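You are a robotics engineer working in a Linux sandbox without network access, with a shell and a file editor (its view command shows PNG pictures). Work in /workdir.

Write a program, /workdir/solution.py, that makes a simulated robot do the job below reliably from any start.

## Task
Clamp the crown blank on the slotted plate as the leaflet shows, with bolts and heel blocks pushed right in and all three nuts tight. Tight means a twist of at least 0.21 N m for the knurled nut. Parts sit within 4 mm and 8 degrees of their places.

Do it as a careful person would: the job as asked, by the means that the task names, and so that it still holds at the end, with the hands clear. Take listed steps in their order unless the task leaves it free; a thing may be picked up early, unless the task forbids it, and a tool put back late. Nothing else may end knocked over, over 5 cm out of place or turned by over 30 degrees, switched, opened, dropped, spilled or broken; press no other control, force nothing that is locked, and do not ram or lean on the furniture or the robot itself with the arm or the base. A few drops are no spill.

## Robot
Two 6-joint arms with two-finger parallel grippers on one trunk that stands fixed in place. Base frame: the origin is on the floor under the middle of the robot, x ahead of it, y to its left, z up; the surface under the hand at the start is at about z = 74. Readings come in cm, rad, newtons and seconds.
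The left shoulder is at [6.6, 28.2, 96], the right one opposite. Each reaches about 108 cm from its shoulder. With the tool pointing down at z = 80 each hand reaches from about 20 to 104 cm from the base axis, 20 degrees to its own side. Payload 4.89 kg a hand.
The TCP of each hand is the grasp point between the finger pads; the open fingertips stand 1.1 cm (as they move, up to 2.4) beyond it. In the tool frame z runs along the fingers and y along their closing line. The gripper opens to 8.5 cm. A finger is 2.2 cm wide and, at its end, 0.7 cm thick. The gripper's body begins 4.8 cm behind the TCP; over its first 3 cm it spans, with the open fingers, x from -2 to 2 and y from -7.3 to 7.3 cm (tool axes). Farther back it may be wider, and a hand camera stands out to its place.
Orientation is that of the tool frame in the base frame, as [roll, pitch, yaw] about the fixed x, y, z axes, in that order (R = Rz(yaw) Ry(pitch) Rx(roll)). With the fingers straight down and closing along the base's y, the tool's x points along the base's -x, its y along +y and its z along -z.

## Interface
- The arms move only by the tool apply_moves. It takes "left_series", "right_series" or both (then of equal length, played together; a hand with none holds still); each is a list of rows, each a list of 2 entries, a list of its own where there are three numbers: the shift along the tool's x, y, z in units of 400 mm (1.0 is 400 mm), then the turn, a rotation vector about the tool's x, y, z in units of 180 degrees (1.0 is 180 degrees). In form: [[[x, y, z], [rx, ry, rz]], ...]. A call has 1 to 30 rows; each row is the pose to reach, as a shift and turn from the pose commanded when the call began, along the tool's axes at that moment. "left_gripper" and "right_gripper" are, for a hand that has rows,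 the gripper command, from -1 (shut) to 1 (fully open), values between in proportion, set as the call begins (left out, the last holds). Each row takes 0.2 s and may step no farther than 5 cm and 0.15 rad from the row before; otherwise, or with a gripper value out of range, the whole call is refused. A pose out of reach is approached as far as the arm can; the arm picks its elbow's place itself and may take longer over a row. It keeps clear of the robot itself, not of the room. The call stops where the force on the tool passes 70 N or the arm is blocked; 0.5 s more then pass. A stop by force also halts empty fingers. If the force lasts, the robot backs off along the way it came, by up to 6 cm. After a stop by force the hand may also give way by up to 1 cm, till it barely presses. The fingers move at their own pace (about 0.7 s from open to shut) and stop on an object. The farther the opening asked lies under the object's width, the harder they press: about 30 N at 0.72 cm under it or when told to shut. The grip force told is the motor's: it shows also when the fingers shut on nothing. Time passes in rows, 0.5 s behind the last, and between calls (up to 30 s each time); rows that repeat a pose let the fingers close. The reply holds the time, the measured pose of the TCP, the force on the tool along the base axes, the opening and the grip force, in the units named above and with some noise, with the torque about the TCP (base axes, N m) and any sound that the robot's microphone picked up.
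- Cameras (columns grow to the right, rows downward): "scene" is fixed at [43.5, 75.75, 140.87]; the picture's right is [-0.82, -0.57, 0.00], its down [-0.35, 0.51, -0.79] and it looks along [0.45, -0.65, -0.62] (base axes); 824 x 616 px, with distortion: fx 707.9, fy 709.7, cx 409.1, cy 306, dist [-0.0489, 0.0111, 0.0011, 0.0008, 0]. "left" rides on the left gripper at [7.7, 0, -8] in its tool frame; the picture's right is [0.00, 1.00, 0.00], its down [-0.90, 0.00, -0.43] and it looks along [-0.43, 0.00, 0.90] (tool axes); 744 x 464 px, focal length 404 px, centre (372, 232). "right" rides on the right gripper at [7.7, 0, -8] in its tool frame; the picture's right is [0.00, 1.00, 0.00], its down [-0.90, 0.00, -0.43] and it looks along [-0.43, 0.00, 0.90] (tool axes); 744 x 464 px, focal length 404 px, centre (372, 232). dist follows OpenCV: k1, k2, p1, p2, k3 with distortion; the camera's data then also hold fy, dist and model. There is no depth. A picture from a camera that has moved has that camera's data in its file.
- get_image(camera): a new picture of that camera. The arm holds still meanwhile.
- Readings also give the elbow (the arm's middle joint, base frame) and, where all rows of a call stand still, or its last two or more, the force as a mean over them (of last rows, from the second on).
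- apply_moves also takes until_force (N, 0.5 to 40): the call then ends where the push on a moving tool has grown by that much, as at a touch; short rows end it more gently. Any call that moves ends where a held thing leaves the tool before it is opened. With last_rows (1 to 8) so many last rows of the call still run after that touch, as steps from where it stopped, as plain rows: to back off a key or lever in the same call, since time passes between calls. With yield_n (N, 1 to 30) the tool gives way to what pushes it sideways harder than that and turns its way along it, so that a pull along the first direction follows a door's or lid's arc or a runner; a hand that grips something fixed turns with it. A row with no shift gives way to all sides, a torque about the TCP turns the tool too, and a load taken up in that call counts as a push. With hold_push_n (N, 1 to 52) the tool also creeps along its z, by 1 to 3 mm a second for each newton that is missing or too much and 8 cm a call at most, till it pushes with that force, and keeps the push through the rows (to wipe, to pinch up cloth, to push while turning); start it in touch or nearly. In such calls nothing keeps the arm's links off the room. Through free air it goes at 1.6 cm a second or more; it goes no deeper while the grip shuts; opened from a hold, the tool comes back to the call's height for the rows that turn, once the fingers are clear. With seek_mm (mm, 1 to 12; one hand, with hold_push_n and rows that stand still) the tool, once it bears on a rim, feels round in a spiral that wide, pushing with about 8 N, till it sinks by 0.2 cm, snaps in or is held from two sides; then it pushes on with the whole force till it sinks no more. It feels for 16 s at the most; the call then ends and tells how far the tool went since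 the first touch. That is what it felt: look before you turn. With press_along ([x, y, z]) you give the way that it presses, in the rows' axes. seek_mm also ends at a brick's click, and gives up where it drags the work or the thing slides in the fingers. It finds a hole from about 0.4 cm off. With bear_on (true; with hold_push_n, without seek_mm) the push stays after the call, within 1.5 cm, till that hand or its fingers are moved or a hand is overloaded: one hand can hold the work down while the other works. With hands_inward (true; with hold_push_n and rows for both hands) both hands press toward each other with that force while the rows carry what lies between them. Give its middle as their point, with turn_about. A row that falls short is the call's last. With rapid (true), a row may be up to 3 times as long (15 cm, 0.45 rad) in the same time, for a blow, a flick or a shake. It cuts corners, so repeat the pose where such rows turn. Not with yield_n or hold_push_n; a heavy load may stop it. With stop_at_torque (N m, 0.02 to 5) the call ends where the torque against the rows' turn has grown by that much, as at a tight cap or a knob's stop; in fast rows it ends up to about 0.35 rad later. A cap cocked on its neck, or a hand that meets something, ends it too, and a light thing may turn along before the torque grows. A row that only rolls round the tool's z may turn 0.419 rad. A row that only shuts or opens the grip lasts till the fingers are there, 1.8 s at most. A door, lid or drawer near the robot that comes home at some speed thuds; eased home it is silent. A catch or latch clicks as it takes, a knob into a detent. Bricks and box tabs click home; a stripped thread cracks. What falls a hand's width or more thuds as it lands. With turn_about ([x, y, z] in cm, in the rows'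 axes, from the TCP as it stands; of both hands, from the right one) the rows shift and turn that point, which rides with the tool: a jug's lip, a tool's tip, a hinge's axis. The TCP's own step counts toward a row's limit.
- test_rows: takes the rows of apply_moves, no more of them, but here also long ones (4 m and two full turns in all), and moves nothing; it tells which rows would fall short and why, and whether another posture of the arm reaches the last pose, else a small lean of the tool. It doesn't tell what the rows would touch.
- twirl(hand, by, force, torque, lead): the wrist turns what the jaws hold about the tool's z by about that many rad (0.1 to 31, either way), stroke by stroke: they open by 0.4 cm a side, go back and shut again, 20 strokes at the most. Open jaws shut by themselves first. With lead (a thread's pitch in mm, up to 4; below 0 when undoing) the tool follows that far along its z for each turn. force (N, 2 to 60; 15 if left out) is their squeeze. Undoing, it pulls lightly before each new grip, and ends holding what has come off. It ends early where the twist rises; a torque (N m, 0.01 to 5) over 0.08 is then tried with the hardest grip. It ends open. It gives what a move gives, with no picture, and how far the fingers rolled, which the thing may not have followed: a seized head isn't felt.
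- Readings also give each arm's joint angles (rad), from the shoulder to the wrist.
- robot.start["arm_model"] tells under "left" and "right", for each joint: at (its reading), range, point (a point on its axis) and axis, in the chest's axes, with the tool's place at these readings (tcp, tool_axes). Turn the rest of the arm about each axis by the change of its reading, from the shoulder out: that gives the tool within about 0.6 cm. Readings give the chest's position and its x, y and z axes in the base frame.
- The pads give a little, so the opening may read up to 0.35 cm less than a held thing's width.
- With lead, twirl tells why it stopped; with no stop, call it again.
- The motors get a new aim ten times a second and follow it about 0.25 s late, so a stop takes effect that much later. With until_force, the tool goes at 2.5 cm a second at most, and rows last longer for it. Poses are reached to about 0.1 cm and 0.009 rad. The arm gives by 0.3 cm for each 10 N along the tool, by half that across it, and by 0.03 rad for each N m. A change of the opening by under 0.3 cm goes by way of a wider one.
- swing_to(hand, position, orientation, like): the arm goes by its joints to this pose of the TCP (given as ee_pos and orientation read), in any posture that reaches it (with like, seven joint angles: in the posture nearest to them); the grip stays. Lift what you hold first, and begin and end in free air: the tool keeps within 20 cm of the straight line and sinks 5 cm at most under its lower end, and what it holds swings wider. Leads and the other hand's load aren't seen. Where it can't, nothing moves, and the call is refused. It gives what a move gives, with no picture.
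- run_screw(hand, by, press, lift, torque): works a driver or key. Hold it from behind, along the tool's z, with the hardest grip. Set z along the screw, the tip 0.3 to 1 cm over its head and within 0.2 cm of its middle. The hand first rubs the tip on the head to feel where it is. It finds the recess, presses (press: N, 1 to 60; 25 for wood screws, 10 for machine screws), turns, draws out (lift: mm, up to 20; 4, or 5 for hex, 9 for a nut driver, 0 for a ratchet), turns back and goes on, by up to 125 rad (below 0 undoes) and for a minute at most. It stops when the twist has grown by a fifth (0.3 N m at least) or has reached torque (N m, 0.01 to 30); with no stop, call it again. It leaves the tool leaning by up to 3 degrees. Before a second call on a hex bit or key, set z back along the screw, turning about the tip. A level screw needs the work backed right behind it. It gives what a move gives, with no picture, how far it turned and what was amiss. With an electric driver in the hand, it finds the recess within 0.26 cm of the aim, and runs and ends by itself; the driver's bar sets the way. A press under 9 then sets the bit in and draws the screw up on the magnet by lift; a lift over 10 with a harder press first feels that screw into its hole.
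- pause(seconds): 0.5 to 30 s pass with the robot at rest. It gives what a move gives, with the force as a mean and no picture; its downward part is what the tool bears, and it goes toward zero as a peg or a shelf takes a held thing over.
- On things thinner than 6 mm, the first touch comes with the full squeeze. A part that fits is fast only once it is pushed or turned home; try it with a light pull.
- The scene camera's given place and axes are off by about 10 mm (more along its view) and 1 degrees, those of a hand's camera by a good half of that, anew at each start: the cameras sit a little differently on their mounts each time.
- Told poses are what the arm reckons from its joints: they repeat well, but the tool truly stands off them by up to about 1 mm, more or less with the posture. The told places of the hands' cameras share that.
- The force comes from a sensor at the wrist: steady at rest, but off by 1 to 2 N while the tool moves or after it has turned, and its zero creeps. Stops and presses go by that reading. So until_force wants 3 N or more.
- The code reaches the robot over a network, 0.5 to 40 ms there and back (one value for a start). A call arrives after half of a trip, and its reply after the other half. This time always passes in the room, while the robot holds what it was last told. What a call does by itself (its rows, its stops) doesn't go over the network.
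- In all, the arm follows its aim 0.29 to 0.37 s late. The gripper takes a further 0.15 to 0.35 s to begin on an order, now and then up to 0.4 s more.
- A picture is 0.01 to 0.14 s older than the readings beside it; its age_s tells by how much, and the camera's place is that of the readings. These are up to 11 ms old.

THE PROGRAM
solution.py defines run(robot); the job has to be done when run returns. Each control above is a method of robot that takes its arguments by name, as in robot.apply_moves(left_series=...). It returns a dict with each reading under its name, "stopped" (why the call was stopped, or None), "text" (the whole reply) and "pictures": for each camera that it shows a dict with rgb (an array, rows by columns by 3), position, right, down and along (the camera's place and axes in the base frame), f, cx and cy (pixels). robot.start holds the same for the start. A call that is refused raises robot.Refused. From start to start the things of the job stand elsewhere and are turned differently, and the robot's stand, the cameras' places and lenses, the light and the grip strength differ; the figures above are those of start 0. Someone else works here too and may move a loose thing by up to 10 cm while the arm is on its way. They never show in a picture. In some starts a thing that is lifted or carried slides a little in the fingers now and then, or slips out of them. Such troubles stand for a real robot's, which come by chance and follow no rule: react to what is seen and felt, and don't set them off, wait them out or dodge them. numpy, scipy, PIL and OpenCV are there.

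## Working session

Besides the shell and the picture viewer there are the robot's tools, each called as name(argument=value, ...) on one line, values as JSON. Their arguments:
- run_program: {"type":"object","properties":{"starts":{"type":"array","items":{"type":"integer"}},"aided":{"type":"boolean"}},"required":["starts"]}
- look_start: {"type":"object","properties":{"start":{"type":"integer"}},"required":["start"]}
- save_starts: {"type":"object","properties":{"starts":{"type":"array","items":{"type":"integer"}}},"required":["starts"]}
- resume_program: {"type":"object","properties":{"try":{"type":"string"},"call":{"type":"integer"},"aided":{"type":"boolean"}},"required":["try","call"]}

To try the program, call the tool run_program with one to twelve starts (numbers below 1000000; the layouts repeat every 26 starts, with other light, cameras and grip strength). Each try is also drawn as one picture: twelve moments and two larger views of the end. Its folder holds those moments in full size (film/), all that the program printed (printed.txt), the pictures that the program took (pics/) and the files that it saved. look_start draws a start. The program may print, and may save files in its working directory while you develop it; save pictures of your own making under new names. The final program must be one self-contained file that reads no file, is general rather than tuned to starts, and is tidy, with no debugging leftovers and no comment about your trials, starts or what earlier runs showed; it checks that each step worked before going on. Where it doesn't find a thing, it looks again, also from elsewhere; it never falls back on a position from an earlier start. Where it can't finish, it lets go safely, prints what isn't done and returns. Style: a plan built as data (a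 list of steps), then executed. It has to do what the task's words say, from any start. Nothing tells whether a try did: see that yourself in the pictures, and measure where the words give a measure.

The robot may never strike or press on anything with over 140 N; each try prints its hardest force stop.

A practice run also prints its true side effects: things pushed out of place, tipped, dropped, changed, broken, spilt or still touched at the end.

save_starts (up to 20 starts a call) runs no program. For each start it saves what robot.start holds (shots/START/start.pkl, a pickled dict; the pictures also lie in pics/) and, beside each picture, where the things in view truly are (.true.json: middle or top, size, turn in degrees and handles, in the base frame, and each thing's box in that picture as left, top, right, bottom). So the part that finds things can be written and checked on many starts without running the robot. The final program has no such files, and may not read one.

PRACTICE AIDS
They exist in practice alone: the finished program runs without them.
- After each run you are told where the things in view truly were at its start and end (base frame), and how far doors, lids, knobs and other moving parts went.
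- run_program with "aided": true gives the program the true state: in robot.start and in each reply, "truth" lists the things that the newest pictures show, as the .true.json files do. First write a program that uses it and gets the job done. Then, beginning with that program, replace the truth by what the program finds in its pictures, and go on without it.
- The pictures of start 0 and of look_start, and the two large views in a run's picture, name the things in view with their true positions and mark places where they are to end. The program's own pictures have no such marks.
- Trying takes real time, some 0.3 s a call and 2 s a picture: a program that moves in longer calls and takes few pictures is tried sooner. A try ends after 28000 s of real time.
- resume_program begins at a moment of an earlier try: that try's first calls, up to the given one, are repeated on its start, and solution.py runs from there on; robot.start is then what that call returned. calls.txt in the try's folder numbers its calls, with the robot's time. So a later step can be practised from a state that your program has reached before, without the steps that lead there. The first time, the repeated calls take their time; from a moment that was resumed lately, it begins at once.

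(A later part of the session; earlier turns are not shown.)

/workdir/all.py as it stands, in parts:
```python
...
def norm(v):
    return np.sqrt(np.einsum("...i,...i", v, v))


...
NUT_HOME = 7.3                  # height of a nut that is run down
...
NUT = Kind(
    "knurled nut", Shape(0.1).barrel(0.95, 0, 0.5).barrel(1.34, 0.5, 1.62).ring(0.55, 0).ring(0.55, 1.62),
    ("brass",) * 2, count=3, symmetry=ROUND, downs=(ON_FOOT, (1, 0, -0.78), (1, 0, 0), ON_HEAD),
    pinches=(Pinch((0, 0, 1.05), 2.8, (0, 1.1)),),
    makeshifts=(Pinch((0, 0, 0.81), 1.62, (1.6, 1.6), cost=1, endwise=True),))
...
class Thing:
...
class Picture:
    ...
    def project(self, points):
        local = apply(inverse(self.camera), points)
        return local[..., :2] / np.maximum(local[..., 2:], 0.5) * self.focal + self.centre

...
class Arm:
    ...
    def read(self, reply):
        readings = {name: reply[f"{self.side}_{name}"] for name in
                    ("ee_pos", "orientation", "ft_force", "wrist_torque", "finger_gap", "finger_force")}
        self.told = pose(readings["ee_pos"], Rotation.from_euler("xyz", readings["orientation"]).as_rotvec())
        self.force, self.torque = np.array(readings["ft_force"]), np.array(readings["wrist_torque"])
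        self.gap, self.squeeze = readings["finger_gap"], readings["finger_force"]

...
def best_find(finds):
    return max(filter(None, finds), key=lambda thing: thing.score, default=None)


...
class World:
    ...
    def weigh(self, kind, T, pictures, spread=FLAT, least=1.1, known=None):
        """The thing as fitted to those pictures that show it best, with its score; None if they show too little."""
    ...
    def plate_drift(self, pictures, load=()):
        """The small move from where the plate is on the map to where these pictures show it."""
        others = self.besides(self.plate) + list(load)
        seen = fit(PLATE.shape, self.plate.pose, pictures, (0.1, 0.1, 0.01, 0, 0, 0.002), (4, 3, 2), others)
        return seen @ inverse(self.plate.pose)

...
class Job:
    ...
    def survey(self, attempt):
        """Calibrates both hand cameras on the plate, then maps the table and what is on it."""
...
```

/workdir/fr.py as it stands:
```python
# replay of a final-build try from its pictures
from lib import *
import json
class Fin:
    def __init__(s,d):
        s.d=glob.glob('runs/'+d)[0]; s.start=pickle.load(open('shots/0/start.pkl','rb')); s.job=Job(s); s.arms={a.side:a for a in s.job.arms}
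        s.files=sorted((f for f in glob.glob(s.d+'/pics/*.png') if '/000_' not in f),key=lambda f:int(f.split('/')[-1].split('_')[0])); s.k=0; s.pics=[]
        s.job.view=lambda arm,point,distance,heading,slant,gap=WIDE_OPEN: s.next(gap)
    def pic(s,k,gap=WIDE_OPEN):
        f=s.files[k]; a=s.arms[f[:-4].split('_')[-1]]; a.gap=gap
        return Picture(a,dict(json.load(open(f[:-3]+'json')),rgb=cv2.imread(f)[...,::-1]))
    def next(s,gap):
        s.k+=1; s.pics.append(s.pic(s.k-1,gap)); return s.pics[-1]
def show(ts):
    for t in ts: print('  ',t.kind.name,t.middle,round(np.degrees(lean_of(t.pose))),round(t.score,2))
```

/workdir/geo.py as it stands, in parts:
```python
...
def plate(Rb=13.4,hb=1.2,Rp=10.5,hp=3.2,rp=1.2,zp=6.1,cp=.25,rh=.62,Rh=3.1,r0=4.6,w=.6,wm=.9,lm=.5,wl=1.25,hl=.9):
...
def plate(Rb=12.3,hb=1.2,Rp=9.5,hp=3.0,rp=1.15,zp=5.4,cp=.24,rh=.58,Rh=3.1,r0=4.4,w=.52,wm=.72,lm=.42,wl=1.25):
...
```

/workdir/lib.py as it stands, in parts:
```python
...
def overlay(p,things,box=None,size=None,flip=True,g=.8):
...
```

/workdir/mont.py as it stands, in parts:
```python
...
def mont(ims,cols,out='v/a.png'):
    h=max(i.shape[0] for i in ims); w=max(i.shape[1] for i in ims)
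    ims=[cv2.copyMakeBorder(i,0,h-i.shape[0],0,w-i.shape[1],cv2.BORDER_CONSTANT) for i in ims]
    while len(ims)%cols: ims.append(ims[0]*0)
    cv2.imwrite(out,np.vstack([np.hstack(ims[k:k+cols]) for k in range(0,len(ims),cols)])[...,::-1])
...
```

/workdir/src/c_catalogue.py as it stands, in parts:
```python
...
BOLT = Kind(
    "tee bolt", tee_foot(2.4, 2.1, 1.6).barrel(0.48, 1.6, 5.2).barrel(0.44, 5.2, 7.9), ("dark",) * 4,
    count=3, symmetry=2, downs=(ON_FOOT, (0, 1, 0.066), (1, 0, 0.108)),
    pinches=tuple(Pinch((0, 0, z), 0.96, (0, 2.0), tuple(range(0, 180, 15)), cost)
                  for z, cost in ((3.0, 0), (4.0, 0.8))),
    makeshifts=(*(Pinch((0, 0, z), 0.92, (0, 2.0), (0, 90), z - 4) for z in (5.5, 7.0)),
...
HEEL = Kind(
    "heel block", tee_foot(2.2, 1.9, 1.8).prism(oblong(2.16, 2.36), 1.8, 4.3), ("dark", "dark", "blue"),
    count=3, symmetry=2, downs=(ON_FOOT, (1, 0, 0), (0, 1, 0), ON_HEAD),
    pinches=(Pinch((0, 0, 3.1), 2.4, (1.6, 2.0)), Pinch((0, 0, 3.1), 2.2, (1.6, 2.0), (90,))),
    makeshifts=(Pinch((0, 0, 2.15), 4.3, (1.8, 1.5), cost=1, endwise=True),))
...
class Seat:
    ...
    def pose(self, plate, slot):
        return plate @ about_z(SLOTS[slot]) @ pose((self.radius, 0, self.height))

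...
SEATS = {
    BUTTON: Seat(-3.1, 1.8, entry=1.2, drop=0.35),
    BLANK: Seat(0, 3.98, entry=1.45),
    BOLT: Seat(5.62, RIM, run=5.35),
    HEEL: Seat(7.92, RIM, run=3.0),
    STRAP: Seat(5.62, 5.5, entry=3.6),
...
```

run_program(starts=[290,312,313,314,315,316,317,318,319,320,321,322])

```text
start 290: the program ran to its end; ended at 1104 s after 597 calls; force stops 0; side effects: none; picture: runs/028_start290/film.png
truly, at the start (base frame, cm): crown blank middle [76.8, -33.3, 75.9], turned -82.0 degrees; rest button middle [62.3, -24.8, 75.1], turned 164.0 degrees; tee bolt middle [94.6, -2.7, 77.9], turned -30.0 degrees; heel block middle [83.3, 3.6, 76.2], turned 3.0 degrees; strap clamp middle [71.1, 3.5, 74.7], turned -13.0 degrees; clamp washer middle [101.0, -19.9, 76.0], turned -100.0 degrees; rest button middle [62.3, -20.3, 75.1], turned 42.0 degrees; tee bolt middle [83.6, 20.1, 77.9], turned 2.0 degrees; heel block middle [83.5, 13.4, 76.2], turned 33.0 degrees; strap clamp middle [73.9, 10.7, 74.7], turned -148.0 degrees; clamp washer middle [100.1, -25.0, 76.0], turned -100.0 degrees; rest button middle [61.3, -28.9, 75.1], turned 15.0 degrees; tee bolt middle [88.8, 19.7, 77.9], turned -16.0 degrees; heel block middle [71.6, 22.5, 76.2], turned 21.0 degrees; strap clamp middle [65.0, 23.2, 74.7], turned 45.0 degrees; clamp washer middle [99.2, -30.1, 76.0], turned -100.0 degrees
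truly, at the end (base frame, cm): crown blank middle [83.0, -11.0, 79.8], turned -67.0 degrees; rest button middle [81.5, -13.7, 76.8], turned -146.0 degrees; tee bolt middle [85.8, -15.9, 79.2], turned -63.0 degrees; heel block middle [87.0, -18.0, 77.4], turned -60.0 degrees; strap clamp middle [86.1, -5.8, 80.2], turned 58.0 degrees; clamp washer middle [77.4, -10.9, 81.1], turned -93.0 degrees; tee bolt middle [85.8, -6.1, 79.2], turned 58.0 degrees; heel block middle [75.0, -11.0, 77.4], turned 0.0 degrees; strap clamp middle [77.0, -10.9, 80.2], turned 178.0 degrees; clamp washer middle [85.9, -6.1, 81.1], turned -90.0 degrees; rest button middle [81.4, -8.3, 76.8], turned -33.0 degrees; tee bolt middle [77.4, -11.0, 79.2], turned -1.0 degrees; heel block middle [87.0, -4.1, 77.4], turned 60.0 degrees; strap clamp middle [86.0, -16.3, 80.2], turned -61.0 degrees; clamp washer middle [85.8, -15.9, 81.1], turned -121.0 degrees; knurled nut middle [77.4, -11.0, 82.1], turned 92.0 degrees
The crown blank is clamped and all three nuts are tight.

start 312: the program ran to its end; ended at 1177 s after 617 calls; force stops 0; side effects: none; picture: runs/028_start312/film.png
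truly, at the start (base frame, cm): crown blank middle [79.1, -5.6, 75.9], turned 169.0 degrees; rest button middle [67.2, -10.2, 75.1], turned 113.0 degrees; tee bolt middle [93.6, 27.5, 77.9], turned -13.0 degrees; heel block middle [72.8, 16.9, 76.2], turned 15.0 degrees; strap clamp middle [72.0, 29.0, 74.7], turned 92.0 degrees; clamp washer middle [93.3, -9.1, 76.0], turned -81.0 degrees; rest button middle [67.1, 0.2, 75.1], turned -38.0 degrees; tee bolt middle [87.6, 39.4, 77.9], turned 4.0 degrees; heel block middle [85.5, 27.9, 76.2], turned 13.0 degrees; strap clamp middle [78.6, 39.7, 74.7], turned -149.0 degrees; clamp washer middle [94.1, -14.2, 76.0], turned -81.0 degrees; rest button middle [79.2, 2.2, 76.3], turned -18.0 degrees; tee bolt middle [105.1, 39.8, 77.9], turned -19.0 degrees; heel block middle [86.6, 34.9, 76.2], turned -5.0 degrees; strap clamp middle [70.6, 38.6, 74.7], turned 15.0 degrees; clamp washer middle [95.0, -19.3, 76.0], turned -81.0 degrees
truly, at the end (base frame, cm): crown blank middle [88.0, 9.0, 79.8], turned -176.0 degrees; tee bolt middle [90.8, 13.9, 79.2], turned 58.0 degrees; heel block middle [79.9, 9.0, 77.4], turned 0.0 degrees; strap clamp middle [81.9, 9.0, 80.2], turned 178.0 degrees; clamp washer middle [90.9, 13.9, 81.1], turned -120.0 degrees; rest button middle [86.4, 11.7, 76.8], turned -56.0 degrees; tee bolt middle [90.8, 4.1, 79.2], turned -63.0 degrees; heel block middle [92.0, 15.9, 77.4], turned 60.0 degrees; strap clamp middle [91.1, 14.2, 80.2], turned 58.0 degrees; clamp washer middle [90.8, 4.1, 81.1], turned -54.0 degrees; tee bolt middle [82.4, 9.0, 79.2], turned -2.0 degrees; heel block middle [92.0, 2.1, 77.4], turned -61.0 degrees; strap clamp middle [91.0, 3.7, 80.2], turned -61.0 degrees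; clamp washer middle [82.3, 9.0, 81.1], turned -74.0 degrees; knurled nut middle [90.8, 13.8, 82.1], turned -41.0 degrees; knurled nut middle [82.4, 9.0, 82.1], turned -5.0 degrees
seat the rest button of the right slot: the part slipped out of the fingers
The crown blank is clamped and all three nuts are tight.

start 313: the program ran to its end; ended at 1159 s after 599 calls; force stops 0; side effects: none; picture: runs/028_start313/film.png
truly, at the start (base frame, cm): crown blank middle [77.0, -15.7, 75.9], turned -70.0 degrees; rest button middle [94.8, -26.7, 75.1], turned 81.0 degrees; tee bolt middle [96.4, 13.8, 77.9], turned 30.0 degrees; heel block middle [70.3, 15.4, 76.2], turned -6.0 degrees; strap clamp middle [64.0, 19.1, 74.7], turned -86.0 degrees; clamp washer middle [93.3, -9.6, 76.0], turned -77.0 degrees; rest button middle [99.3, -26.3, 75.1], turned 72.0 degrees; tee bolt middle [94.9, 24.9, 77.9], turned 30.0 degrees; heel block middle [73.7, 22.3, 76.2], turned -39.0 degrees; strap clamp middle [68.1, 30.2, 74.7], turned -154.0 degrees; clamp washer middle [94.5, -14.7, 76.0], turned -77.0 degrees; rest button middle [67.1, -34.1, 75.1], turned 53.0 degrees; tee bolt middle [84.7, 30.7, 77.9], turned 16.0 degrees; heel block middle [77.9, 37.6, 76.2], turned 87.0 degrees; strap clamp middle [66.5, 40.1, 74.7], turned -138.0 degrees; clamp washer middle [95.7, -19.7, 76.0], turned -77.0 degrees
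truly, at the end (base frame, cm): crown blank middle [83.0, 4.0, 79.8], turned -70.0 degrees; tee bolt middle [77.4, 4.0, 79.2], turned 178.0 degrees; heel block middle [87.0, -2.9, 77.4], turned -60.0 degrees; strap clamp middle [86.0, -1.2, 80.2], turned -61.0 degrees; clamp washer middle [85.9, 8.9, 81.1], turned -63.0 degrees; tee bolt middle [85.8, 8.9, 79.2], turned 58.0 degrees; heel block middle [87.0, 10.9, 77.4], turned 60.0 degrees; strap clamp middle [86.1, 9.2, 80.2], turned 59.0 degrees; clamp washer middle [77.3, 4.0, 81.1], turned -63.0 degrees; tee bolt middle [85.8, -0.8, 79.2], turned -62.0 degrees; heel block middle [75.0, 4.0, 77.4], turned 0.0 degrees; strap clamp middle [77.0, 4.0, 80.2], turned 179.0 degrees; clamp washer middle [85.8, -0.9, 81.1], turned -74.0 degrees; knurled nut middle [85.8, 8.8, 82.1], turned -20.0 degrees; knurled nut middle [77.4, 4.0, 82.1], turned 156.0 degrees; knurled nut middle [85.8, -0.8, 82.1], turned -79.0 degrees
seat the knurled nut of the right slot: the part slipped out of the fingers
The crown blank is clamped and all three nuts are tight.

start 314: the program ran to its end; ended at 1095 s after 563 calls; force stops 0; side effects: none; picture: runs/028_start314/film.png
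truly, at the start (base frame, cm): crown blank middle [77.5, -19.9, 75.9], turned -72.0 degrees; rest button middle [66.0, -8.1, 75.1], turned 5.0 degrees; tee bolt middle [82.2, 19.8, 77.9], turned -32.0 degrees; heel block middle [75.0, 10.3, 76.2], turned 16.0 degrees; strap clamp middle [68.3, 15.2, 74.7], turned -136.0 degrees; clamp washer middle [93.3, -20.1, 76.0], turned -85.0 degrees; rest button middle [99.8, -24.6, 75.1], turned -87.0 degrees; tee bolt middle [91.3, 27.7, 77.9], turned -35.0 degrees; heel block middle [80.8, 13.0, 76.2], turned -30.0 degrees; strap clamp middle [81.0, 27.0, 74.7], turned -6.0 degrees; clamp washer middle [93.8, -25.3, 76.0], turned -85.0 degrees; rest button middle [69.1, -12.3, 75.1], turned -165.0 degrees; tee bolt middle [78.8, 35.7, 77.9], turned -2.0 degrees; heel block middle [72.7, 30.7, 76.2], turned -29.0 degrees; strap clamp middle [65.6, 33.2, 74.7], turned 30.0 degrees; clamp washer middle [94.2, -30.4, 76.0], turned -85.0 degrees
truly, at the end (base frame, cm): crown blank middle [83.0, -1.0, 79.8], turned -57.0 degrees; rest button middle [81.4, -3.7, 76.8], turned 34.0 degrees; tee bolt middle [85.8, 3.9, 79.2], turned 58.0 degrees; heel block middle [87.0, -8.0, 77.4], turned -60.0 degrees; strap clamp middle [86.0, -6.2, 80.2], turned -60.0 degrees; clamp washer middle [85.8, -5.9, 81.1], turned -62.0 degrees; tee bolt middle [77.4, -1.0, 79.2], turned -2.0 degrees; heel block middle [87.0, 5.9, 77.4], turned 59.0 degrees; strap clamp middle [86.1, 4.2, 80.2], turned 58.0 degrees; clamp washer middle [85.9, 3.8, 81.1], turned -65.0 degrees; rest button middle [81.4, 1.7, 76.8], turned 132.0 degrees; tee bolt middle [85.8, -5.8, 79.2], turned -62.0 degrees; heel block middle [75.0, -1.0, 77.4], turned 0.0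 degrees; strap clamp middle [76.9, -1.0, 80.2], turned 178.0 degrees; clamp washer middle [77.3, -0.9, 81.1], turned -82.0 degrees; knurled nut middle [77.4, -1.0, 82.1], turned -71.0 degrees
The crown blank is clamped and all three nuts are tight.

start 315: the program ran to its end; ended at 1149 s after 604 calls; force stops 0; side effects: none; picture: runs/028_start315/film.png
truly, at the start (base frame, cm): crown blank middle [77.9, -11.9, 75.9], turned -91.0 degrees; rest button middle [95.3, -16.5, 75.1], turned -50.0 degrees; tee bolt middle [90.4, 21.0, 77.9], turned -17.0 degrees; heel block middle [78.4, 19.9, 76.2], turned 12.0 degrees; strap clamp middle [64.5, 19.7, 74.7], turned 151.0 degrees; clamp washer middle [90.6, -11.4, 76.0], turned -92.0 degrees; rest button middle [68.4, -0.7, 75.1], turned 32.0 degrees; tee bolt middle [97.6, 31.6, 77.9], turned -15.0 degrees; heel block middle [76.4, 25.6, 76.2], turned 16.0 degrees; strap clamp middle [82.9, 25.8, 74.7], turned -161.0 degrees; clamp washer middle [90.4, -16.5, 76.0], turned -92.0 degrees; rest button middle [99.4, -18.0, 75.1], turned -13.0 degrees; tee bolt middle [95.9, 38.1, 77.9], turned 6.0 degrees; heel block middle [83.7, 41.5, 76.2], turned -34.0 degrees; strap clamp middle [74.2, 36.0, 74.7], turned 124.0 degrees; clamp washer middle [90.2, -21.7, 76.0], turned -92.0 degrees
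truly, at the end (base frame, cm): crown blank middle [83.0, 4.0, 79.8], turned -39.0 degrees; tee bolt middle [85.8, 8.9, 79.2], turned 58.0 degrees; heel block middle [87.1, 11.0, 77.4], turned 60.0 degrees; strap clamp middle [86.0, -1.3, 80.2], turned -62.0 degrees; clamp washer middle [85.8, -0.9, 81.1], turned -75.0 degrees; tee bolt middle [77.4, 4.0, 79.2], turned -2.0 degrees; heel block middle [87.0, -3.0, 77.4], turned -60.0 degrees; strap clamp middle [86.0, 9.2, 80.2], turned 59.0 degrees; clamp washer middle [85.9, 8.9, 81.1], turned -73.0 degrees; tee bolt middle [85.8, -0.9, 79.2], turned -63.0 degrees; heel block middle [75.0, 4.0, 77.4], turned 0.0 degrees; strap clamp middle [77.0, 4.0, 80.2], turned 179.0 degrees; clamp washer middle [77.4, 4.0, 81.1], turned -75.0 degrees; knurled nut middle [85.8, -0.8, 82.1], turned -89.0 degrees; knurled nut middle [77.4, 4.0, 82.1], turned 50.0 degrees; knurled nut middle [85.8, 8.8, 82.1], turned -59.0 degrees
seat the crown blank: the part slipped out of the fingers
The crown blank is clamped and all three nuts are tight.

start 316: the program ran to its end; ended at 1188 s after 630 calls; force stops 0; side effects: none; picture: runs/028_start316/film.png
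truly, at the start (base frame, cm): crown blank middle [76.8, -33.3, 75.9], turned -82.0 degrees; rest button middle [62.3, -24.8, 75.1], turned 164.0 degrees; tee bolt middle [94.6, -2.7, 77.9], turned -30.0 degrees; heel block middle [83.3, 3.6, 76.2], turned 3.0 degrees; strap clamp middle [71.1, 3.5, 74.7], turned -13.0 degrees; clamp washer middle [101.0, -19.9, 76.0], turned -100.0 degrees; rest button middle [62.3, -20.3, 75.1], turned 42.0 degrees; tee bolt middle [83.6, 20.1, 77.9], turned 2.0 degrees; heel block middle [83.5, 13.4, 76.2], turned 33.0 degrees; strap clamp middle [73.9, 10.7, 74.7], turned -148.0 degrees; clamp washer middle [100.1, -25.0, 76.0], turned -100.0 degrees; rest button middle [61.3, -28.9, 75.1], turned 15.0 degrees; tee bolt middle [88.8, 19.7, 77.9], turned -16.0 degrees; heel block middle [71.6, 22.5, 76.2], turned 21.0 degrees; strap clamp middle [65.0, 23.2, 74.7], turned 45.0 degrees; clamp washer middle [99.2, -30.1, 76.0], turned -100.0 degrees
truly, at the end (base frame, cm): crown blank middle [83.0, -11.0, 79.8], turned -67.0 degrees; rest button middle [81.5, -13.7, 76.8], turned -147.0 degrees; tee bolt middle [85.8, -15.9, 79.2], turned -63.0 degrees; heel block middle [87.0, -18.0, 77.4], turned -61.0 degrees; strap clamp middle [86.1, -5.8, 80.2], turned 58.0 degrees; clamp washer middle [77.4, -10.9, 81.1], turned -94.0 degrees; tee bolt middle [85.8, -6.1, 79.2], turned 58.0 degrees; heel block middle [75.0, -11.0, 77.4], turned 0.0 degrees; strap clamp middle [77.0, -10.9, 80.2], turned 178.0 degrees; clamp washer middle [85.9, -6.2, 81.1], turned -91.0 degrees; rest button middle [81.4, -8.3, 76.8], turned -34.0 degrees; tee bolt middle [77.4, -11.0, 79.2], turned -2.0 degrees; heel block middle [87.0, -4.1, 77.4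], turned 60.0 degrees; strap clamp middle [86.0, -16.2, 80.2], turned -62.0 degrees; clamp washer middle [85.8, -15.9, 81.1], turned -121.0 degrees; knurled nut middle [77.4, -11.0, 82.1], turned 105.0 degrees
The crown blank is clamped and all three nuts are tight.

start 317: the program ran to its end; ended at 1157 s after 630 calls; force stops 0; side effects: none; picture: runs/028_start317/film.png
truly, at the start (base frame, cm): crown blank middle [77.9, -18.8, 75.9], turned 72.0 degrees; rest button middle [69.8, 8.7, 75.1], turned -125.0 degrees; tee bolt middle [87.1, 15.2, 77.9], turned 28.0 degrees; heel block middle [75.8, 11.7, 76.2], turned -19.0 degrees; strap clamp middle [67.4, 2.4, 74.7], turned 13.0 degrees; clamp washer middle [92.0, -24.5, 76.0], turned -86.0 degrees; rest button middle [94.7, -20.0, 75.1], turned 167.0 degrees; tee bolt middle [95.2, 15.9, 77.9], turned -2.0 degrees; heel block middle [79.6, 24.1, 76.2], turned 0.0 degrees; strap clamp middle [78.7, 18.1, 74.7], turned -173.0 degrees; clamp washer middle [92.4, -29.7, 76.0], turned -86.0 degrees; rest button middle [93.0, -5.4, 76.3], turned 95.0 degrees; tee bolt middle [88.4, 20.6, 77.9], turned 28.0 degrees; heel block middle [83.7, 34.0, 76.2], turned 34.0 degrees; strap clamp middle [71.5, 28.9, 74.7], turned 1.0 degrees; clamp washer middle [92.8, -34.9, 76.0], turned -86.0 degrees
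truly, at the end (base frame, cm): crown blank middle [83.0, -1.0, 79.8], turned 73.0 degrees; rest button middle [81.4, 1.7, 76.8], turned 165.0 degrees; tee bolt middle [77.4, -1.0, 79.2], turned -2.0 degrees; heel block middle [87.0, -7.9, 77.4], turned -60.0 degrees; strap clamp middle [86.0, -6.2, 80.2], turned -63.0 degrees; clamp washer middle [85.9, 3.9, 81.1], turned -65.0 degrees; rest button middle [81.5, -3.7, 76.8], turned -168.0 degrees; tee bolt middle [85.8, -5.9, 79.2], turned -63.0 degrees; heel block middle [87.0, 5.9, 77.4], turned 59.0 degrees; strap clamp middle [77.0, -0.9, 80.2], turned 178.0 degrees; clamp washer middle [77.4, -0.9, 81.1], turned -80.0 degrees; tee bolt middle [85.8, 3.9, 79.2], turned 58.0 degrees; heel block middle [75.0, -1.0, 77.4], turned 0.0 degrees; strap clamp middle [86.1, 4.2, 80.2], turned 58.0 degrees; clamp washer middle [85.8, -5.9, 81.1], turned -37.0 degrees; knurled nut middle [85.8, -5.8, 82.1], turned 85.0 degrees
The crown blank is clamped and all three nuts are tight.

start 318: the program ran to its end; ended at 1259 s after 648 calls; force stops 0; side effects: none; picture: runs/028_start318/film.png
truly, at the start (base frame, cm): crown blank middle [69.0, -14.5, 75.9], turned -126.0 degrees; rest button middle [97.4, -29.8, 75.1], turned 29.0 degrees; tee bolt middle [92.2, 14.4, 77.9], turned -10.0 degrees; heel block middle [67.3, 9.4, 76.2], turned -161.0 degrees; strap clamp middle [71.3, 16.7, 74.7], turned -103.0 degrees; clamp washer middle [91.5, -23.7, 76.0], turned -93.0 degrees; rest button middle [73.6, -41.3, 75.1], turned 114.0 degrees; tee bolt middle [98.3, 22.0, 77.9], turned 21.0 degrees; heel block middle [93.4, 28.3, 76.2], turned 35.0 degrees; strap clamp middle [78.3, 24.8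, 74.7], turned -151.0 degrees; clamp washer middle [91.2, -28.9, 76.0], turned -93.0 degrees; rest button middle [97.9, -22.5, 75.1], turned -29.0 degrees; tee bolt middle [88.4, 26.5, 77.9], turned 3.0 degrees; heel block middle [84.8, 20.7, 76.2], turned -5.0 degrees; strap clamp middle [69.4, 35.5, 74.7], turned -177.0 degrees; clamp washer middle [91.0, -34.1, 76.0], turned -93.0 degrees
truly, at the end (base frame, cm): crown blank middle [83.0, -1.0, 79.8], turned -126.0 degrees; tee bolt middle [85.8, -5.9, 79.2], turned -63.0 degrees; heel block middle [87.0, -7.9, 77.4], turned 119.0 degrees; strap clamp middle [86.0, -6.2, 80.2], turned -63.0 degrees; clamp washer middle [77.3, -0.9, 81.1], turned -80.0 degrees; tee bolt middle [77.4, -1.0, 79.2], turned 178.0 degrees; heel block middle [75.0, -1.0, 77.4], turned 0.0 degrees; strap clamp middle [77.0, -1.0, 80.2], turned 179.0 degrees; clamp washer middle [85.8, -5.9, 81.1], turned -35.0 degrees; tee bolt middle [85.8, 3.9, 79.2], turned 58.0 degrees; heel block middle [87.1, 6.1, 77.4], turned 59.0 degrees; strap clamp middle [86.1, 4.2, 80.2], turned 59.0 degrees; clamp washer middle [85.9, 3.9, 81.1], turned -66.0 degrees; knurled nut middle [85.8, 3.8, 82.1], turned -107.0 degrees; knurled nut middle [77.4, -1.0, 82.1], turned 103.0 degrees; knurled nut middle [85.8, -5.8, 82.1], turned -76.0 degrees
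The crown blank is clamped and all three nuts are tight.

start 319: the program ran to its end; ended at 1212 s after 633 calls; force stops 0; side effects: none; picture: runs/028_start319/film.png
truly, at the start (base frame, cm): crown blank middle [77.8, -19.6, 75.9], turned 109.0 degrees; rest button middle [83.9, -38.3, 75.1], turned -146.0 degrees; tee bolt middle [95.6, 16.5, 77.9], turned 12.0 degrees; heel block middle [93.0, 8.2, 76.2], turned -33.0 degrees; strap clamp middle [69.4, 10.7, 74.7], turned -65.0 degrees; clamp washer middle [92.2, -19.8, 76.0], turned -90.0 degrees; rest button middle [65.2, -13.9, 75.1], turned -178.0 degrees; tee bolt middle [91.3, 22.3, 77.9], turned 12.0 degrees; heel block middle [84.8, 19.8, 76.2], turned 13.0 degrees; strap clamp middle [69.9, 24.0, 74.7], turned -166.0 degrees; clamp washer middle [92.1, -25.0, 76.0], turned -90.0 degrees; rest button middle [99.0, -32.2, 75.1], turned -127.0 degrees; tee bolt middle [90.6, 28.4, 77.9], turned 21.0 degrees; heel block middle [79.3, 23.0, 76.2], turned -34.0 degrees; strap clamp middle [82.7, 31.8, 74.7], turned -134.0 degrees; clamp washer middle [92.1, -30.2, 76.0], turned -90.0 degrees
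truly, at the end (base frame, cm): crown blank middle [83.0, -1.0, 79.8], turned 124.0 degrees; rest button middle [81.4, -3.7, 76.8], turned -102.0 degrees; tee bolt middle [77.4, -1.0, 79.2], turned -2.0 degrees; heel block middle [87.0, 5.9, 77.4], turned 59.0 degrees; strap clamp middle [86.0, -6.2, 80.2], turned -62.0 degrees; clamp washer middle [77.4, -0.9, 81.1], turned -81.0 degrees; tee bolt middle [85.8, -5.9, 79.2], turned -63.0 degrees; heel block middle [87.0, -7.9, 77.4], turned -61.0 degrees; strap clamp middle [86.1, 4.2, 80.2], turned 58.0 degrees; clamp washer middle [85.8, -5.9, 81.1], turned -34.0 degrees; tee bolt middle [85.8, 3.9, 79.2], turned 58.0 degrees; heel block middle [75.0, -1.0, 77.4], turned -1.0 degrees; strap clamp middle [77.0, -0.9, 80.2], turned 178.0 degrees; clamp washer middle [85.9, 3.9, 81.1], turned -66.0 degrees; knurled nut middle [85.8, -5.8, 82.1], turned -111.0 degrees; knurled nut middle [85.8, 3.8, 82.1], turned -75.0 degrees
The crown blank is clamped and all three nuts are tight.

start 320: the program ran to its end; ended at 1262 s after 660 calls; force stops 0; side effects: none; picture: runs/028_start320/film.png
truly, at the start (base frame, cm): crown blank middle [75.0, -15.9, 75.9], turned -114.0 degrees; rest button middle [71.7, -3.4, 76.3], turned -6.0 degrees; tee bolt middle [80.1, 14.3, 77.9], turned 2.0 degrees; heel block middle [74.3, 18.1, 76.2], turned 3.0 degrees; strap clamp middle [65.3, 4.3, 74.7], turned -133.0 degrees; clamp washer middle [90.0, -24.6, 76.0], turned -94.0 degrees; rest button middle [98.7, -22.1, 75.1], turned -165.0 degrees; tee bolt middle [87.9, 22.2, 77.9], turned -4.0 degrees; heel block middle [92.0, 11.9, 76.2], turned -22.0 degrees; strap clamp middle [70.2, 23.6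, 74.7], turned 174.0 degrees; clamp washer middle [89.6, -29.8, 76.0], turned -94.0 degrees; rest button middle [63.8, -21.3, 75.1], turned -14.0 degrees; tee bolt middle [91.1, 31.8, 77.9], turned -35.0 degrees; heel block middle [93.2, 25.7, 76.2], turned -170.0 degrees; strap clamp middle [80.3, 37.1, 74.7], turned 46.0 degrees; clamp washer middle [89.2, -35.0, 76.0], turned -94.0 degrees
truly, at the end (base frame, cm): crown blank middle [83.0, -1.0, 79.8], turned -113.0 degrees; tee bolt middle [85.8, -5.9, 79.2], turned -62.0 degrees; heel block middle [87.0, -7.9, 77.4], turned -60.0 degrees; strap clamp middle [85.9, -6.2, 80.2], turned -63.0 degrees; clamp washer middle [77.3, -0.9, 81.1], turned -82.0 degrees; tee bolt middle [85.8, 3.9, 79.2], turned 58.0 degrees; heel block middle [75.0, -1.0, 77.4], turned 0.0 degrees; strap clamp middle [86.0, 4.1, 80.2], turned 57.0 degrees; clamp washer middle [85.9, 3.8, 81.1], turned -67.0 degrees; rest button middle [81.5, -3.7, 76.8], turned 33.0 degrees; tee bolt middle [77.4, -1.0, 79.2], turned -2.0 degrees; heel block middle [87.0, 5.9, 77.4], turned -120.0 degrees; strap clamp middle [76.9, -1.0, 80.2], turned 179.0 degrees; clamp washer middle [85.7, -5.9, 81.1], turned -37.0 degrees; knurled nut middle [85.8, -5.8, 82.1], turned -60.0 degrees; knurled nut middle [77.4, -1.0, 82.1], turned 114.0 degrees
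seat the strap clamp of the left slot: the strap clamp is no longer where it was
The crown blank is clamped and all three nuts are tight.

start 321: the program ran to its end; ended at 1268 s after 697 calls; force stops 0; side effects: none; picture: runs/028_start321/film.png
truly, at the start (base frame, cm): crown blank middle [78.1, -12.9, 75.9], turned 111.0 degrees; rest button middle [67.0, -20.2, 75.1], turned -1.0 degrees; tee bolt middle [83.4, 23.2, 77.9], turned 32.0 degrees; heel block middle [74.1, 28.4, 76.2], turned -6.0 degrees; strap clamp middle [73.8, 21.4, 74.7], turned -5.0 degrees; clamp washer middle [92.4, -11.6, 76.0], turned -83.0 degrees; rest button middle [95.0, -5.1, 75.1], turned 96.0 degrees; tee bolt middle [87.1, 38.2, 77.9], turned -19.0 degrees; heel block middle [77.4, 35.7, 76.2], turned -17.0 degrees; strap clamp middle [65.9, 26.0, 74.7], turned 135.0 degrees; clamp washer middle [93.1, -16.8, 76.0], turned -83.0 degrees; rest button middle [95.0, -1.2, 75.1], turned 174.0 degrees; tee bolt middle [78.4, 31.2, 77.9], turned -16.0 degrees; heel block middle [83.3, 30.9, 76.2], turned 23.0 degrees; strap clamp middle [64.9, 35.6, 74.7], turned 175.0 degrees; clamp washer middle [93.7, -21.9, 76.0], turned -83.0 degrees
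truly, at the end (base frame, cm): crown blank middle [83.0, 9.0, 79.8], turned 127.0 degrees; tee bolt middle [77.4, 9.0, 79.2], turned -2.0 degrees; heel block middle [87.0, 2.1, 77.4], turned -60.0 degrees; strap clamp middle [86.0, 3.8, 80.2], turned -61.0 degrees; clamp washer middle [85.9, 13.8, 81.1], turned -68.0 degrees; tee bolt middle [85.8, 13.9, 79.2], turned 58.0 degrees; heel block middle [75.0, 9.0, 77.4], turned -1.0 degrees; strap clamp middle [77.0, 9.1, 80.2], turned 177.0 degrees; clamp washer middle [85.8, 4.1, 81.1], turned -64.0 degrees; rest button middle [81.4, 6.3, 76.8], turned -169.0 degrees; tee bolt middle [85.8, 4.1, 79.2], turned -63.0 degrees; heel block middle [87.0, 15.9, 77.4], turned 60.0 degrees; strap clamp middle [86.1, 14.2, 80.2], turned 57.0 degrees; clamp washer middle [77.4, 9.1, 81.1], turned -77.0 degrees; knurled nut middle [85.8, 13.8, 82.1], turned -115.0 degrees; knurled nut middle [77.4, 9.0, 82.1], turned 130.0 degrees
seat the rest button of the right slot: the part slipped out of the fingers
The crown blank is clamped and all three nuts are tight.

start 322: the program ran to its end; ended at 1433 s after 724 calls; force stops 0; side effects: none; picture: runs/028_start322/film.png
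truly, at the start (base frame, cm): crown blank middle [72.0, -20.9, 75.9], turned -162.0 degrees; rest button middle [76.8, -46.3, 75.1], turned 46.0 degrees; tee bolt middle [95.7, 13.5, 77.9], turned -14.0 degrees; heel block middle [84.6, 12.8, 76.2], turned 28.0 degrees; strap clamp middle [65.0, 12.8, 74.7], turned 79.0 degrees; clamp washer middle [92.9, -31.7, 76.0], turned -115.0 degrees; rest button middle [67.5, -40.0, 75.1], turned -49.0 degrees; tee bolt middle [88.2, 8.1, 77.9], turned -31.0 degrees; heel block middle [72.7, 11.9, 76.2], turned -5.0 degrees; strap clamp middle [79.9, 24.7, 74.7], turned 22.0 degrees; clamp washer middle [90.7, -36.4, 76.0], turned -115.0 degrees; rest button middle [97.3, -20.6, 75.1], turned 22.0 degrees; tee bolt middle [97.6, 23.1, 77.9], turned -9.0 degrees; heel block middle [84.3, 30.0, 76.2], turned -102.0 degrees; strap clamp middle [77.6, 33.8, 74.7], turned -137.0 degrees; clamp washer middle [88.5, -41.1, 76.0], turned -115.0 degrees
truly, at the end (base frame, cm): crown blank middle [83.0, -6.0, 79.8], turned -147.0 degrees; tee bolt middle [85.8, -1.1, 79.2], turned 58.0 degrees; heel block middle [87.0, 0.9, 77.4], turned 59.0 degrees; strap clamp middle [86.0, -11.2, 80.2], turned -60.0 degrees; clamp washer middle [77.3, -6.0, 81.1], turned -82.0 degrees; rest button middle [81.5, -8.7, 76.8], turned 11.0 degrees; tee bolt middle [77.4, -6.0, 79.2], turned 178.0 degrees; heel block middle [87.0, -12.9, 77.4], turned -60.0 degrees; strap clamp middle [86.1, -0.9, 80.2], turned 57.0 degrees; clamp washer middle [85.9, -1.2, 81.1], turned -92.0 degrees; tee bolt middle [85.8, -10.8, 79.2], turned -62.0 degrees; heel block middle [75.0, -6.0, 77.4], turned -1.0 degrees; strap clamp middle [76.9, -5.9, 80.2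], turned 177.0 degrees; clamp washer middle [85.8, -10.9, 81.1], turned -124.0 degrees; knurled nut middle [77.4, -6.0, 82.1], turned -97.0 degrees; knurled nut middle [85.8, -1.2, 82.1], turned -92.0 degrees
seat the tee bolt of the right slot: the part slipped out of the fingers
seat the heel block of the near slot: the heel block has slid in the fingers
let go: the part slipped out of the fingers
The crown blank is clamped and all three nuts are tight.
```

View /workdir/runs/028_start318/film.png

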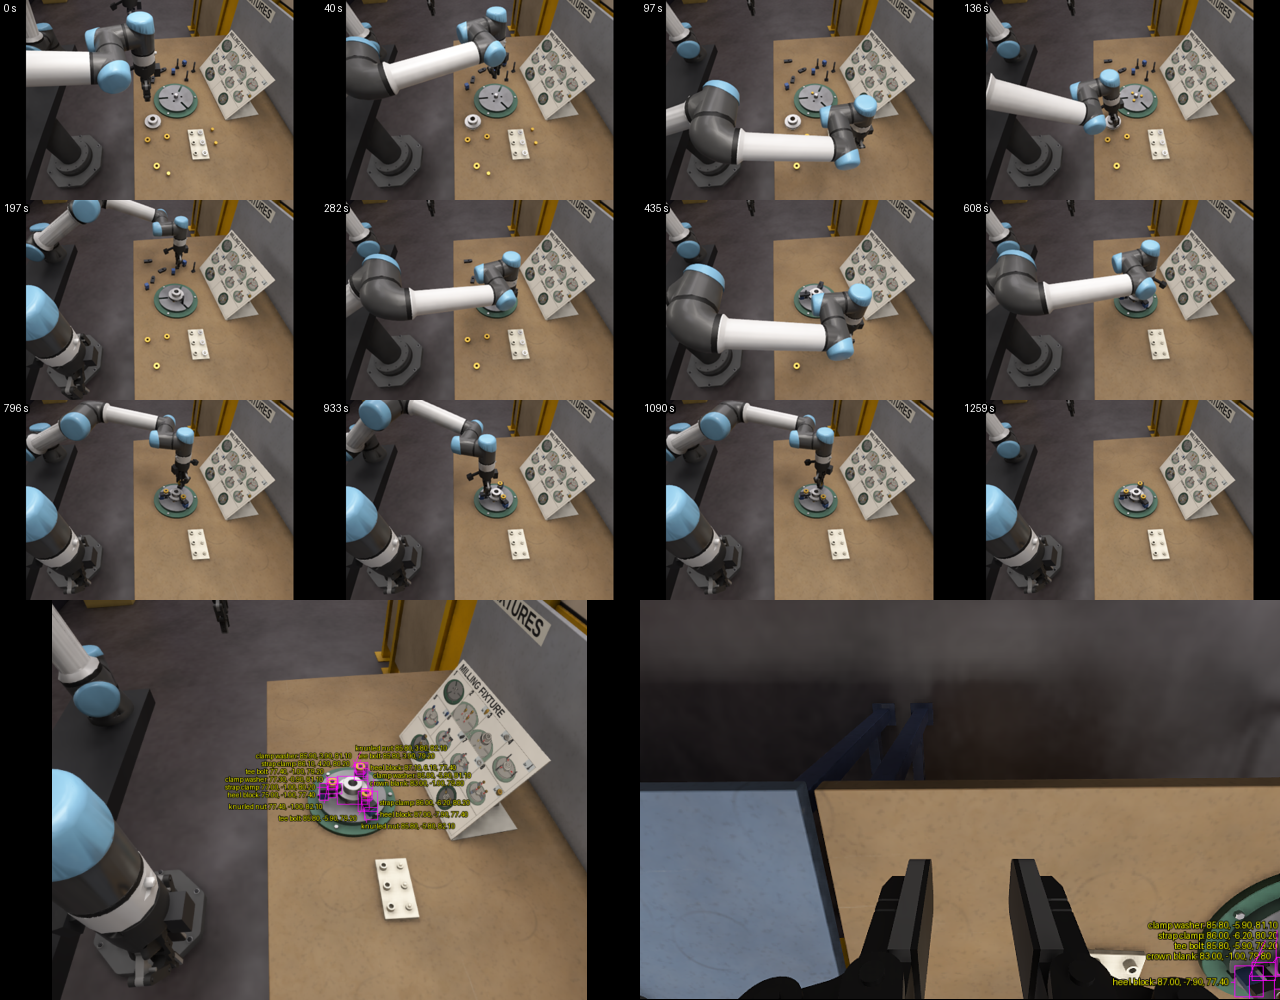

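```bash
cd /workdir; sed -n 141,200p src/c_catalogue.py; cat > t47.py <<'E'
# radius of heel/bolt in a slot, picture by picture
from fr import *
r=Fin(sys.argv[1]); slot=int(sys.argv[2]); w=r.job.world; w.take_stock=lambda p:0; r.job.survey(0); print(w.plate.middle)
for k in range(14,len(r.files)):
    p=r.pic(k,4); P=w.plate_drift([p])@w.plate.pose; o=[]
    for kind in (BOLT,HEEL):
        t=best_find(w.weigh(kind,SEATS[kind].pose(P,slot)@pose((dx,0,0)),[p],least=.3) for dx in (0,.3))
        if t and t.score>.3: o.append('%s %.2f (%.2f)'%(kind.name[:4],norm((t.middle-P[:3,3])[:2]),t.score))
    if o: print(k,r.files[k].split('/')[-1][:-4],*o)
E
python3 t47.py 028_start318 2
```

```text
NUT = Kind(
    "knurled nut", Shape(0.1).barrel(0.95, 0, 0.5).barrel(1.34, 0.5, 1.62).ring(0.55, 0).ring(0.55, 1.62),
    ("brass",) * 2, count=3, symmetry=ROUND, downs=(ON_FOOT, (1, 0, -0.78), (1, 0, 0), ON_HEAD),
    pinches=(Pinch((0, 0, 1.05), 2.8, (0, 1.1)),),
    makeshifts=(Pinch((0, 0, 0.81), 1.62, (1.6, 1.6), cost=1, endwise=True),))
MOVABLE = (RACK, BLANK, HEEL, STRAP, BOLT, NUT, BUTTON, WASHER)
CARRIERS = (PLATE, RACK, BLANK, STRAP)      # things that a part can lie on


@dataclass(frozen=True)
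class Seat:
    """Where a part belongs, along a slot's line, and how it gets there."""
    radius: float
    height: float
    entry: float = 0.0          # so far above the seat it meets its hole or pin
    drop: float = 0.0           # so far above the seat it is let go
    run: float = 0.0            # so far it is slid along the slot
    turn: float = 0.0           # so far it is screwed on before it is let go

    def pose(self, plate, slot):
        return plate @ about_z(SLOTS[slot]) @ pose((self.radius, 0, self.height))

    def way(self, plate, slot):
        """The part's poses from the end of its way down till it is let go."""
        shares = (0, 0.5, 1) if self.run or self.turn else (1,)
        return np.array([self.pose(plate, slot) @ pose(((1 - share) * self.run, 0, self.drop), -share * self.turn * UP)
                         for share in shares])


ON_TABLE = Seat(0, 0)
SEATS = {
    BUTTON: Seat(-3.1, 1.8, entry=1.2, drop=0.35),
    BLANK: Seat(0, 3.98, entry=1.45),
    BOLT: Seat(5.62, RIM, run=5.35),
    HEEL: Seat(7.92, RIM, run=3.0),
    STRAP: Seat(5.62, 5.5, entry=3.6),
    WASHER: Seat(5.62, 6.9, entry=2.2, drop=0.7),
    NUT: Seat(5.62, 8.05, entry=1.05, turn=1.5),
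}


@dataclass(eq=False)
class Thing:
    kind: Kind
    pose: np.ndarray
    fixed: bool = False         # it belongs to the room or is already in its place
    score: float = 1.0          # how well the pictures bear it out

    @property
    def middle(self):
        return apply(self.pose, self.kind.shape.middle)

    @property
    def hull(self):
        return apply(self.pose, self.kind.shape.hull)

    def distance(self, points):
        return self.kind.shape.distance(apply(inverse(self.pose), points))


[83.04 -1.09 76.65]
31 142_left tee  5.59 (0.51)
39 189_left tee  5.57 (0.47)
40 197_left tee  5.59 (0.53) heel 7.95 (0.63)
48 240_left heel 7.88 (0.71)
49 246_left heel 7.92 (0.33)
67 341_right heel 8.23 (0.35)
70 357_right tee  5.71 (0.37) heel 8.25 (0.34)
71 359_right tee  5.69 (0.30) heel 8.24 (0.35)
78 574_right heel 8.33 (0.36)
```

```bash
cd /workdir && cat > t48.py <<'E'
from fr import *
r=Fin('028_start318'); w=r.job.world; w.take_stock=lambda p:0; r.job.survey(0)
ims=[]
for k in range(48,72):
    p=r.pic(k,4); P=w.plate.pose; h=Thing(HEEL,SEATS[HEEL].pose(P,2)); b=Thing(BOLT,SEATS[BOLT].pose(P,2))
    uv=p.project(np.r_[h.hull,b.hull]); c=(uv.min(0)+uv.max(0))/2; s=np.ptp(uv,axis=0).max()/2+25
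    im=overlay(p,[h,b],(*(c-s),*(c+s)),300)[:300,:300].copy(); cv2.putText(im,f'{k} '+r.files[k].split('/')[-1][:-4],(3,14),0,.5,(255,255,0)); ims.append(im)
mont(ims,6)
E
python3 t48.py
cat > t49.py <<'E'
# heel radii at the final inspection
from fr import *
for pat in sys.argv[1:]:
  for d in sorted(glob.glob('runs/'+pat)):
    if 'is clamped' not in open(d+'/printed.txt').read(): continue
    r=Fin(d[5:]); w=r.job.world; w.take_stock=lambda p:0; w.find_leaflet=lambda p:0
    try: r.job.survey(0)
    except Setback: continue
    ps=[r.pic(len(r.files)-3+i,g) for i,g in enumerate((8.5,5,2.5))]
    for kind in SEATS:
        for s in range(kind.count): w.things.append(Thing(kind,(SEATS[kind] if kind is not NUT else replace(SEATS[NUT],height=NUT_HOME)).pose(w.plate.pose,s),True))
    P=w.plate_drift(ps)@w.plate.pose; o=[]
    for s,h in enumerate(t for t in w.things if t.kind is HEEL):
        t=best_find(w.weigh(HEEL,SEATS[HEEL].pose(P,s)@pose((dx,0,0)),ps,least=.3,known=h) for dx in (0,.3)); o.append(norm((t.middle-P[:3,3])[:2])-7.92)
    print(d[5:].replace('_start','_'),np.array(o),end=' | ',flush=True)
E
export OMP_NUM_THREADS=1 OPENBLAS_NUM_THREADS=1; python3 t49.py '028*' '027*' '018*' >/tmp/c1 2>&1 & python3 t49.py '022*' '021*' '023*' '024*' >/tmp/c2 2>&1; wait; cat /tmp/c1 /tmp/c2
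```

```text
028_290 [0.02 0.12 0.03] | 028_312 [0.12 0.04 0.08] | 028_313 [0.06 0.07 0.08] | 028_314 [0.06 0.16 0.07] | 028_315 [0.06 0.07 0.05] | 028_316 [0.06 0.11 0.04] | 028_317 [ 0.01  0.05 -0.  ] | 028_318 [0.02 0.08 0.3 ] | 028_319 [0.02 0.05 0.03] | 028_320 [0.11 0.08 0.06] | 028_321 [0.08 0.04 0.07] | 028_322 [0.03 0.05 0.03] | 027_286 [0.02 0.03 0.05] | 027_291 [0.05 0.12 0.08] | 027_292 [0.07 0.12 0.13] | 027_293 [0.05 0.05 0.05] | 027_294 [0.11 0.09 0.08] | 027_295 [0.04 0.06 0.09] | 027_296 [0.09 0.03 0.1 ] | 027_297 [0.03 0.07 0.04] | 027_299 [0.18 0.11 0.05] | 027_303 [0.1  0.11 0.07] | 027_309 [ 0.02 -0.01 -0.01] | 022_200 [0.02 0.07 0.08] | 022_201 [0.06 0.07 0.08] | 022_202 [0.04 0.05 0.05] | 022_203 [0.03 0.05 0.06] | 022_204 [0.05 0.03 0.09] | 022_205 [0.07 0.1  0.09] | 022_206 [0.11 0.03 0.05] | 022_207 [0.04 0.12 0.07] | 022_208 [0.04 0.05 0.06] | 022_209 [0.09 0.14 0.11] | 022_210 [0.07 0.03 0.08] | 022_211 [0.05 0.08 0.08] | 
```

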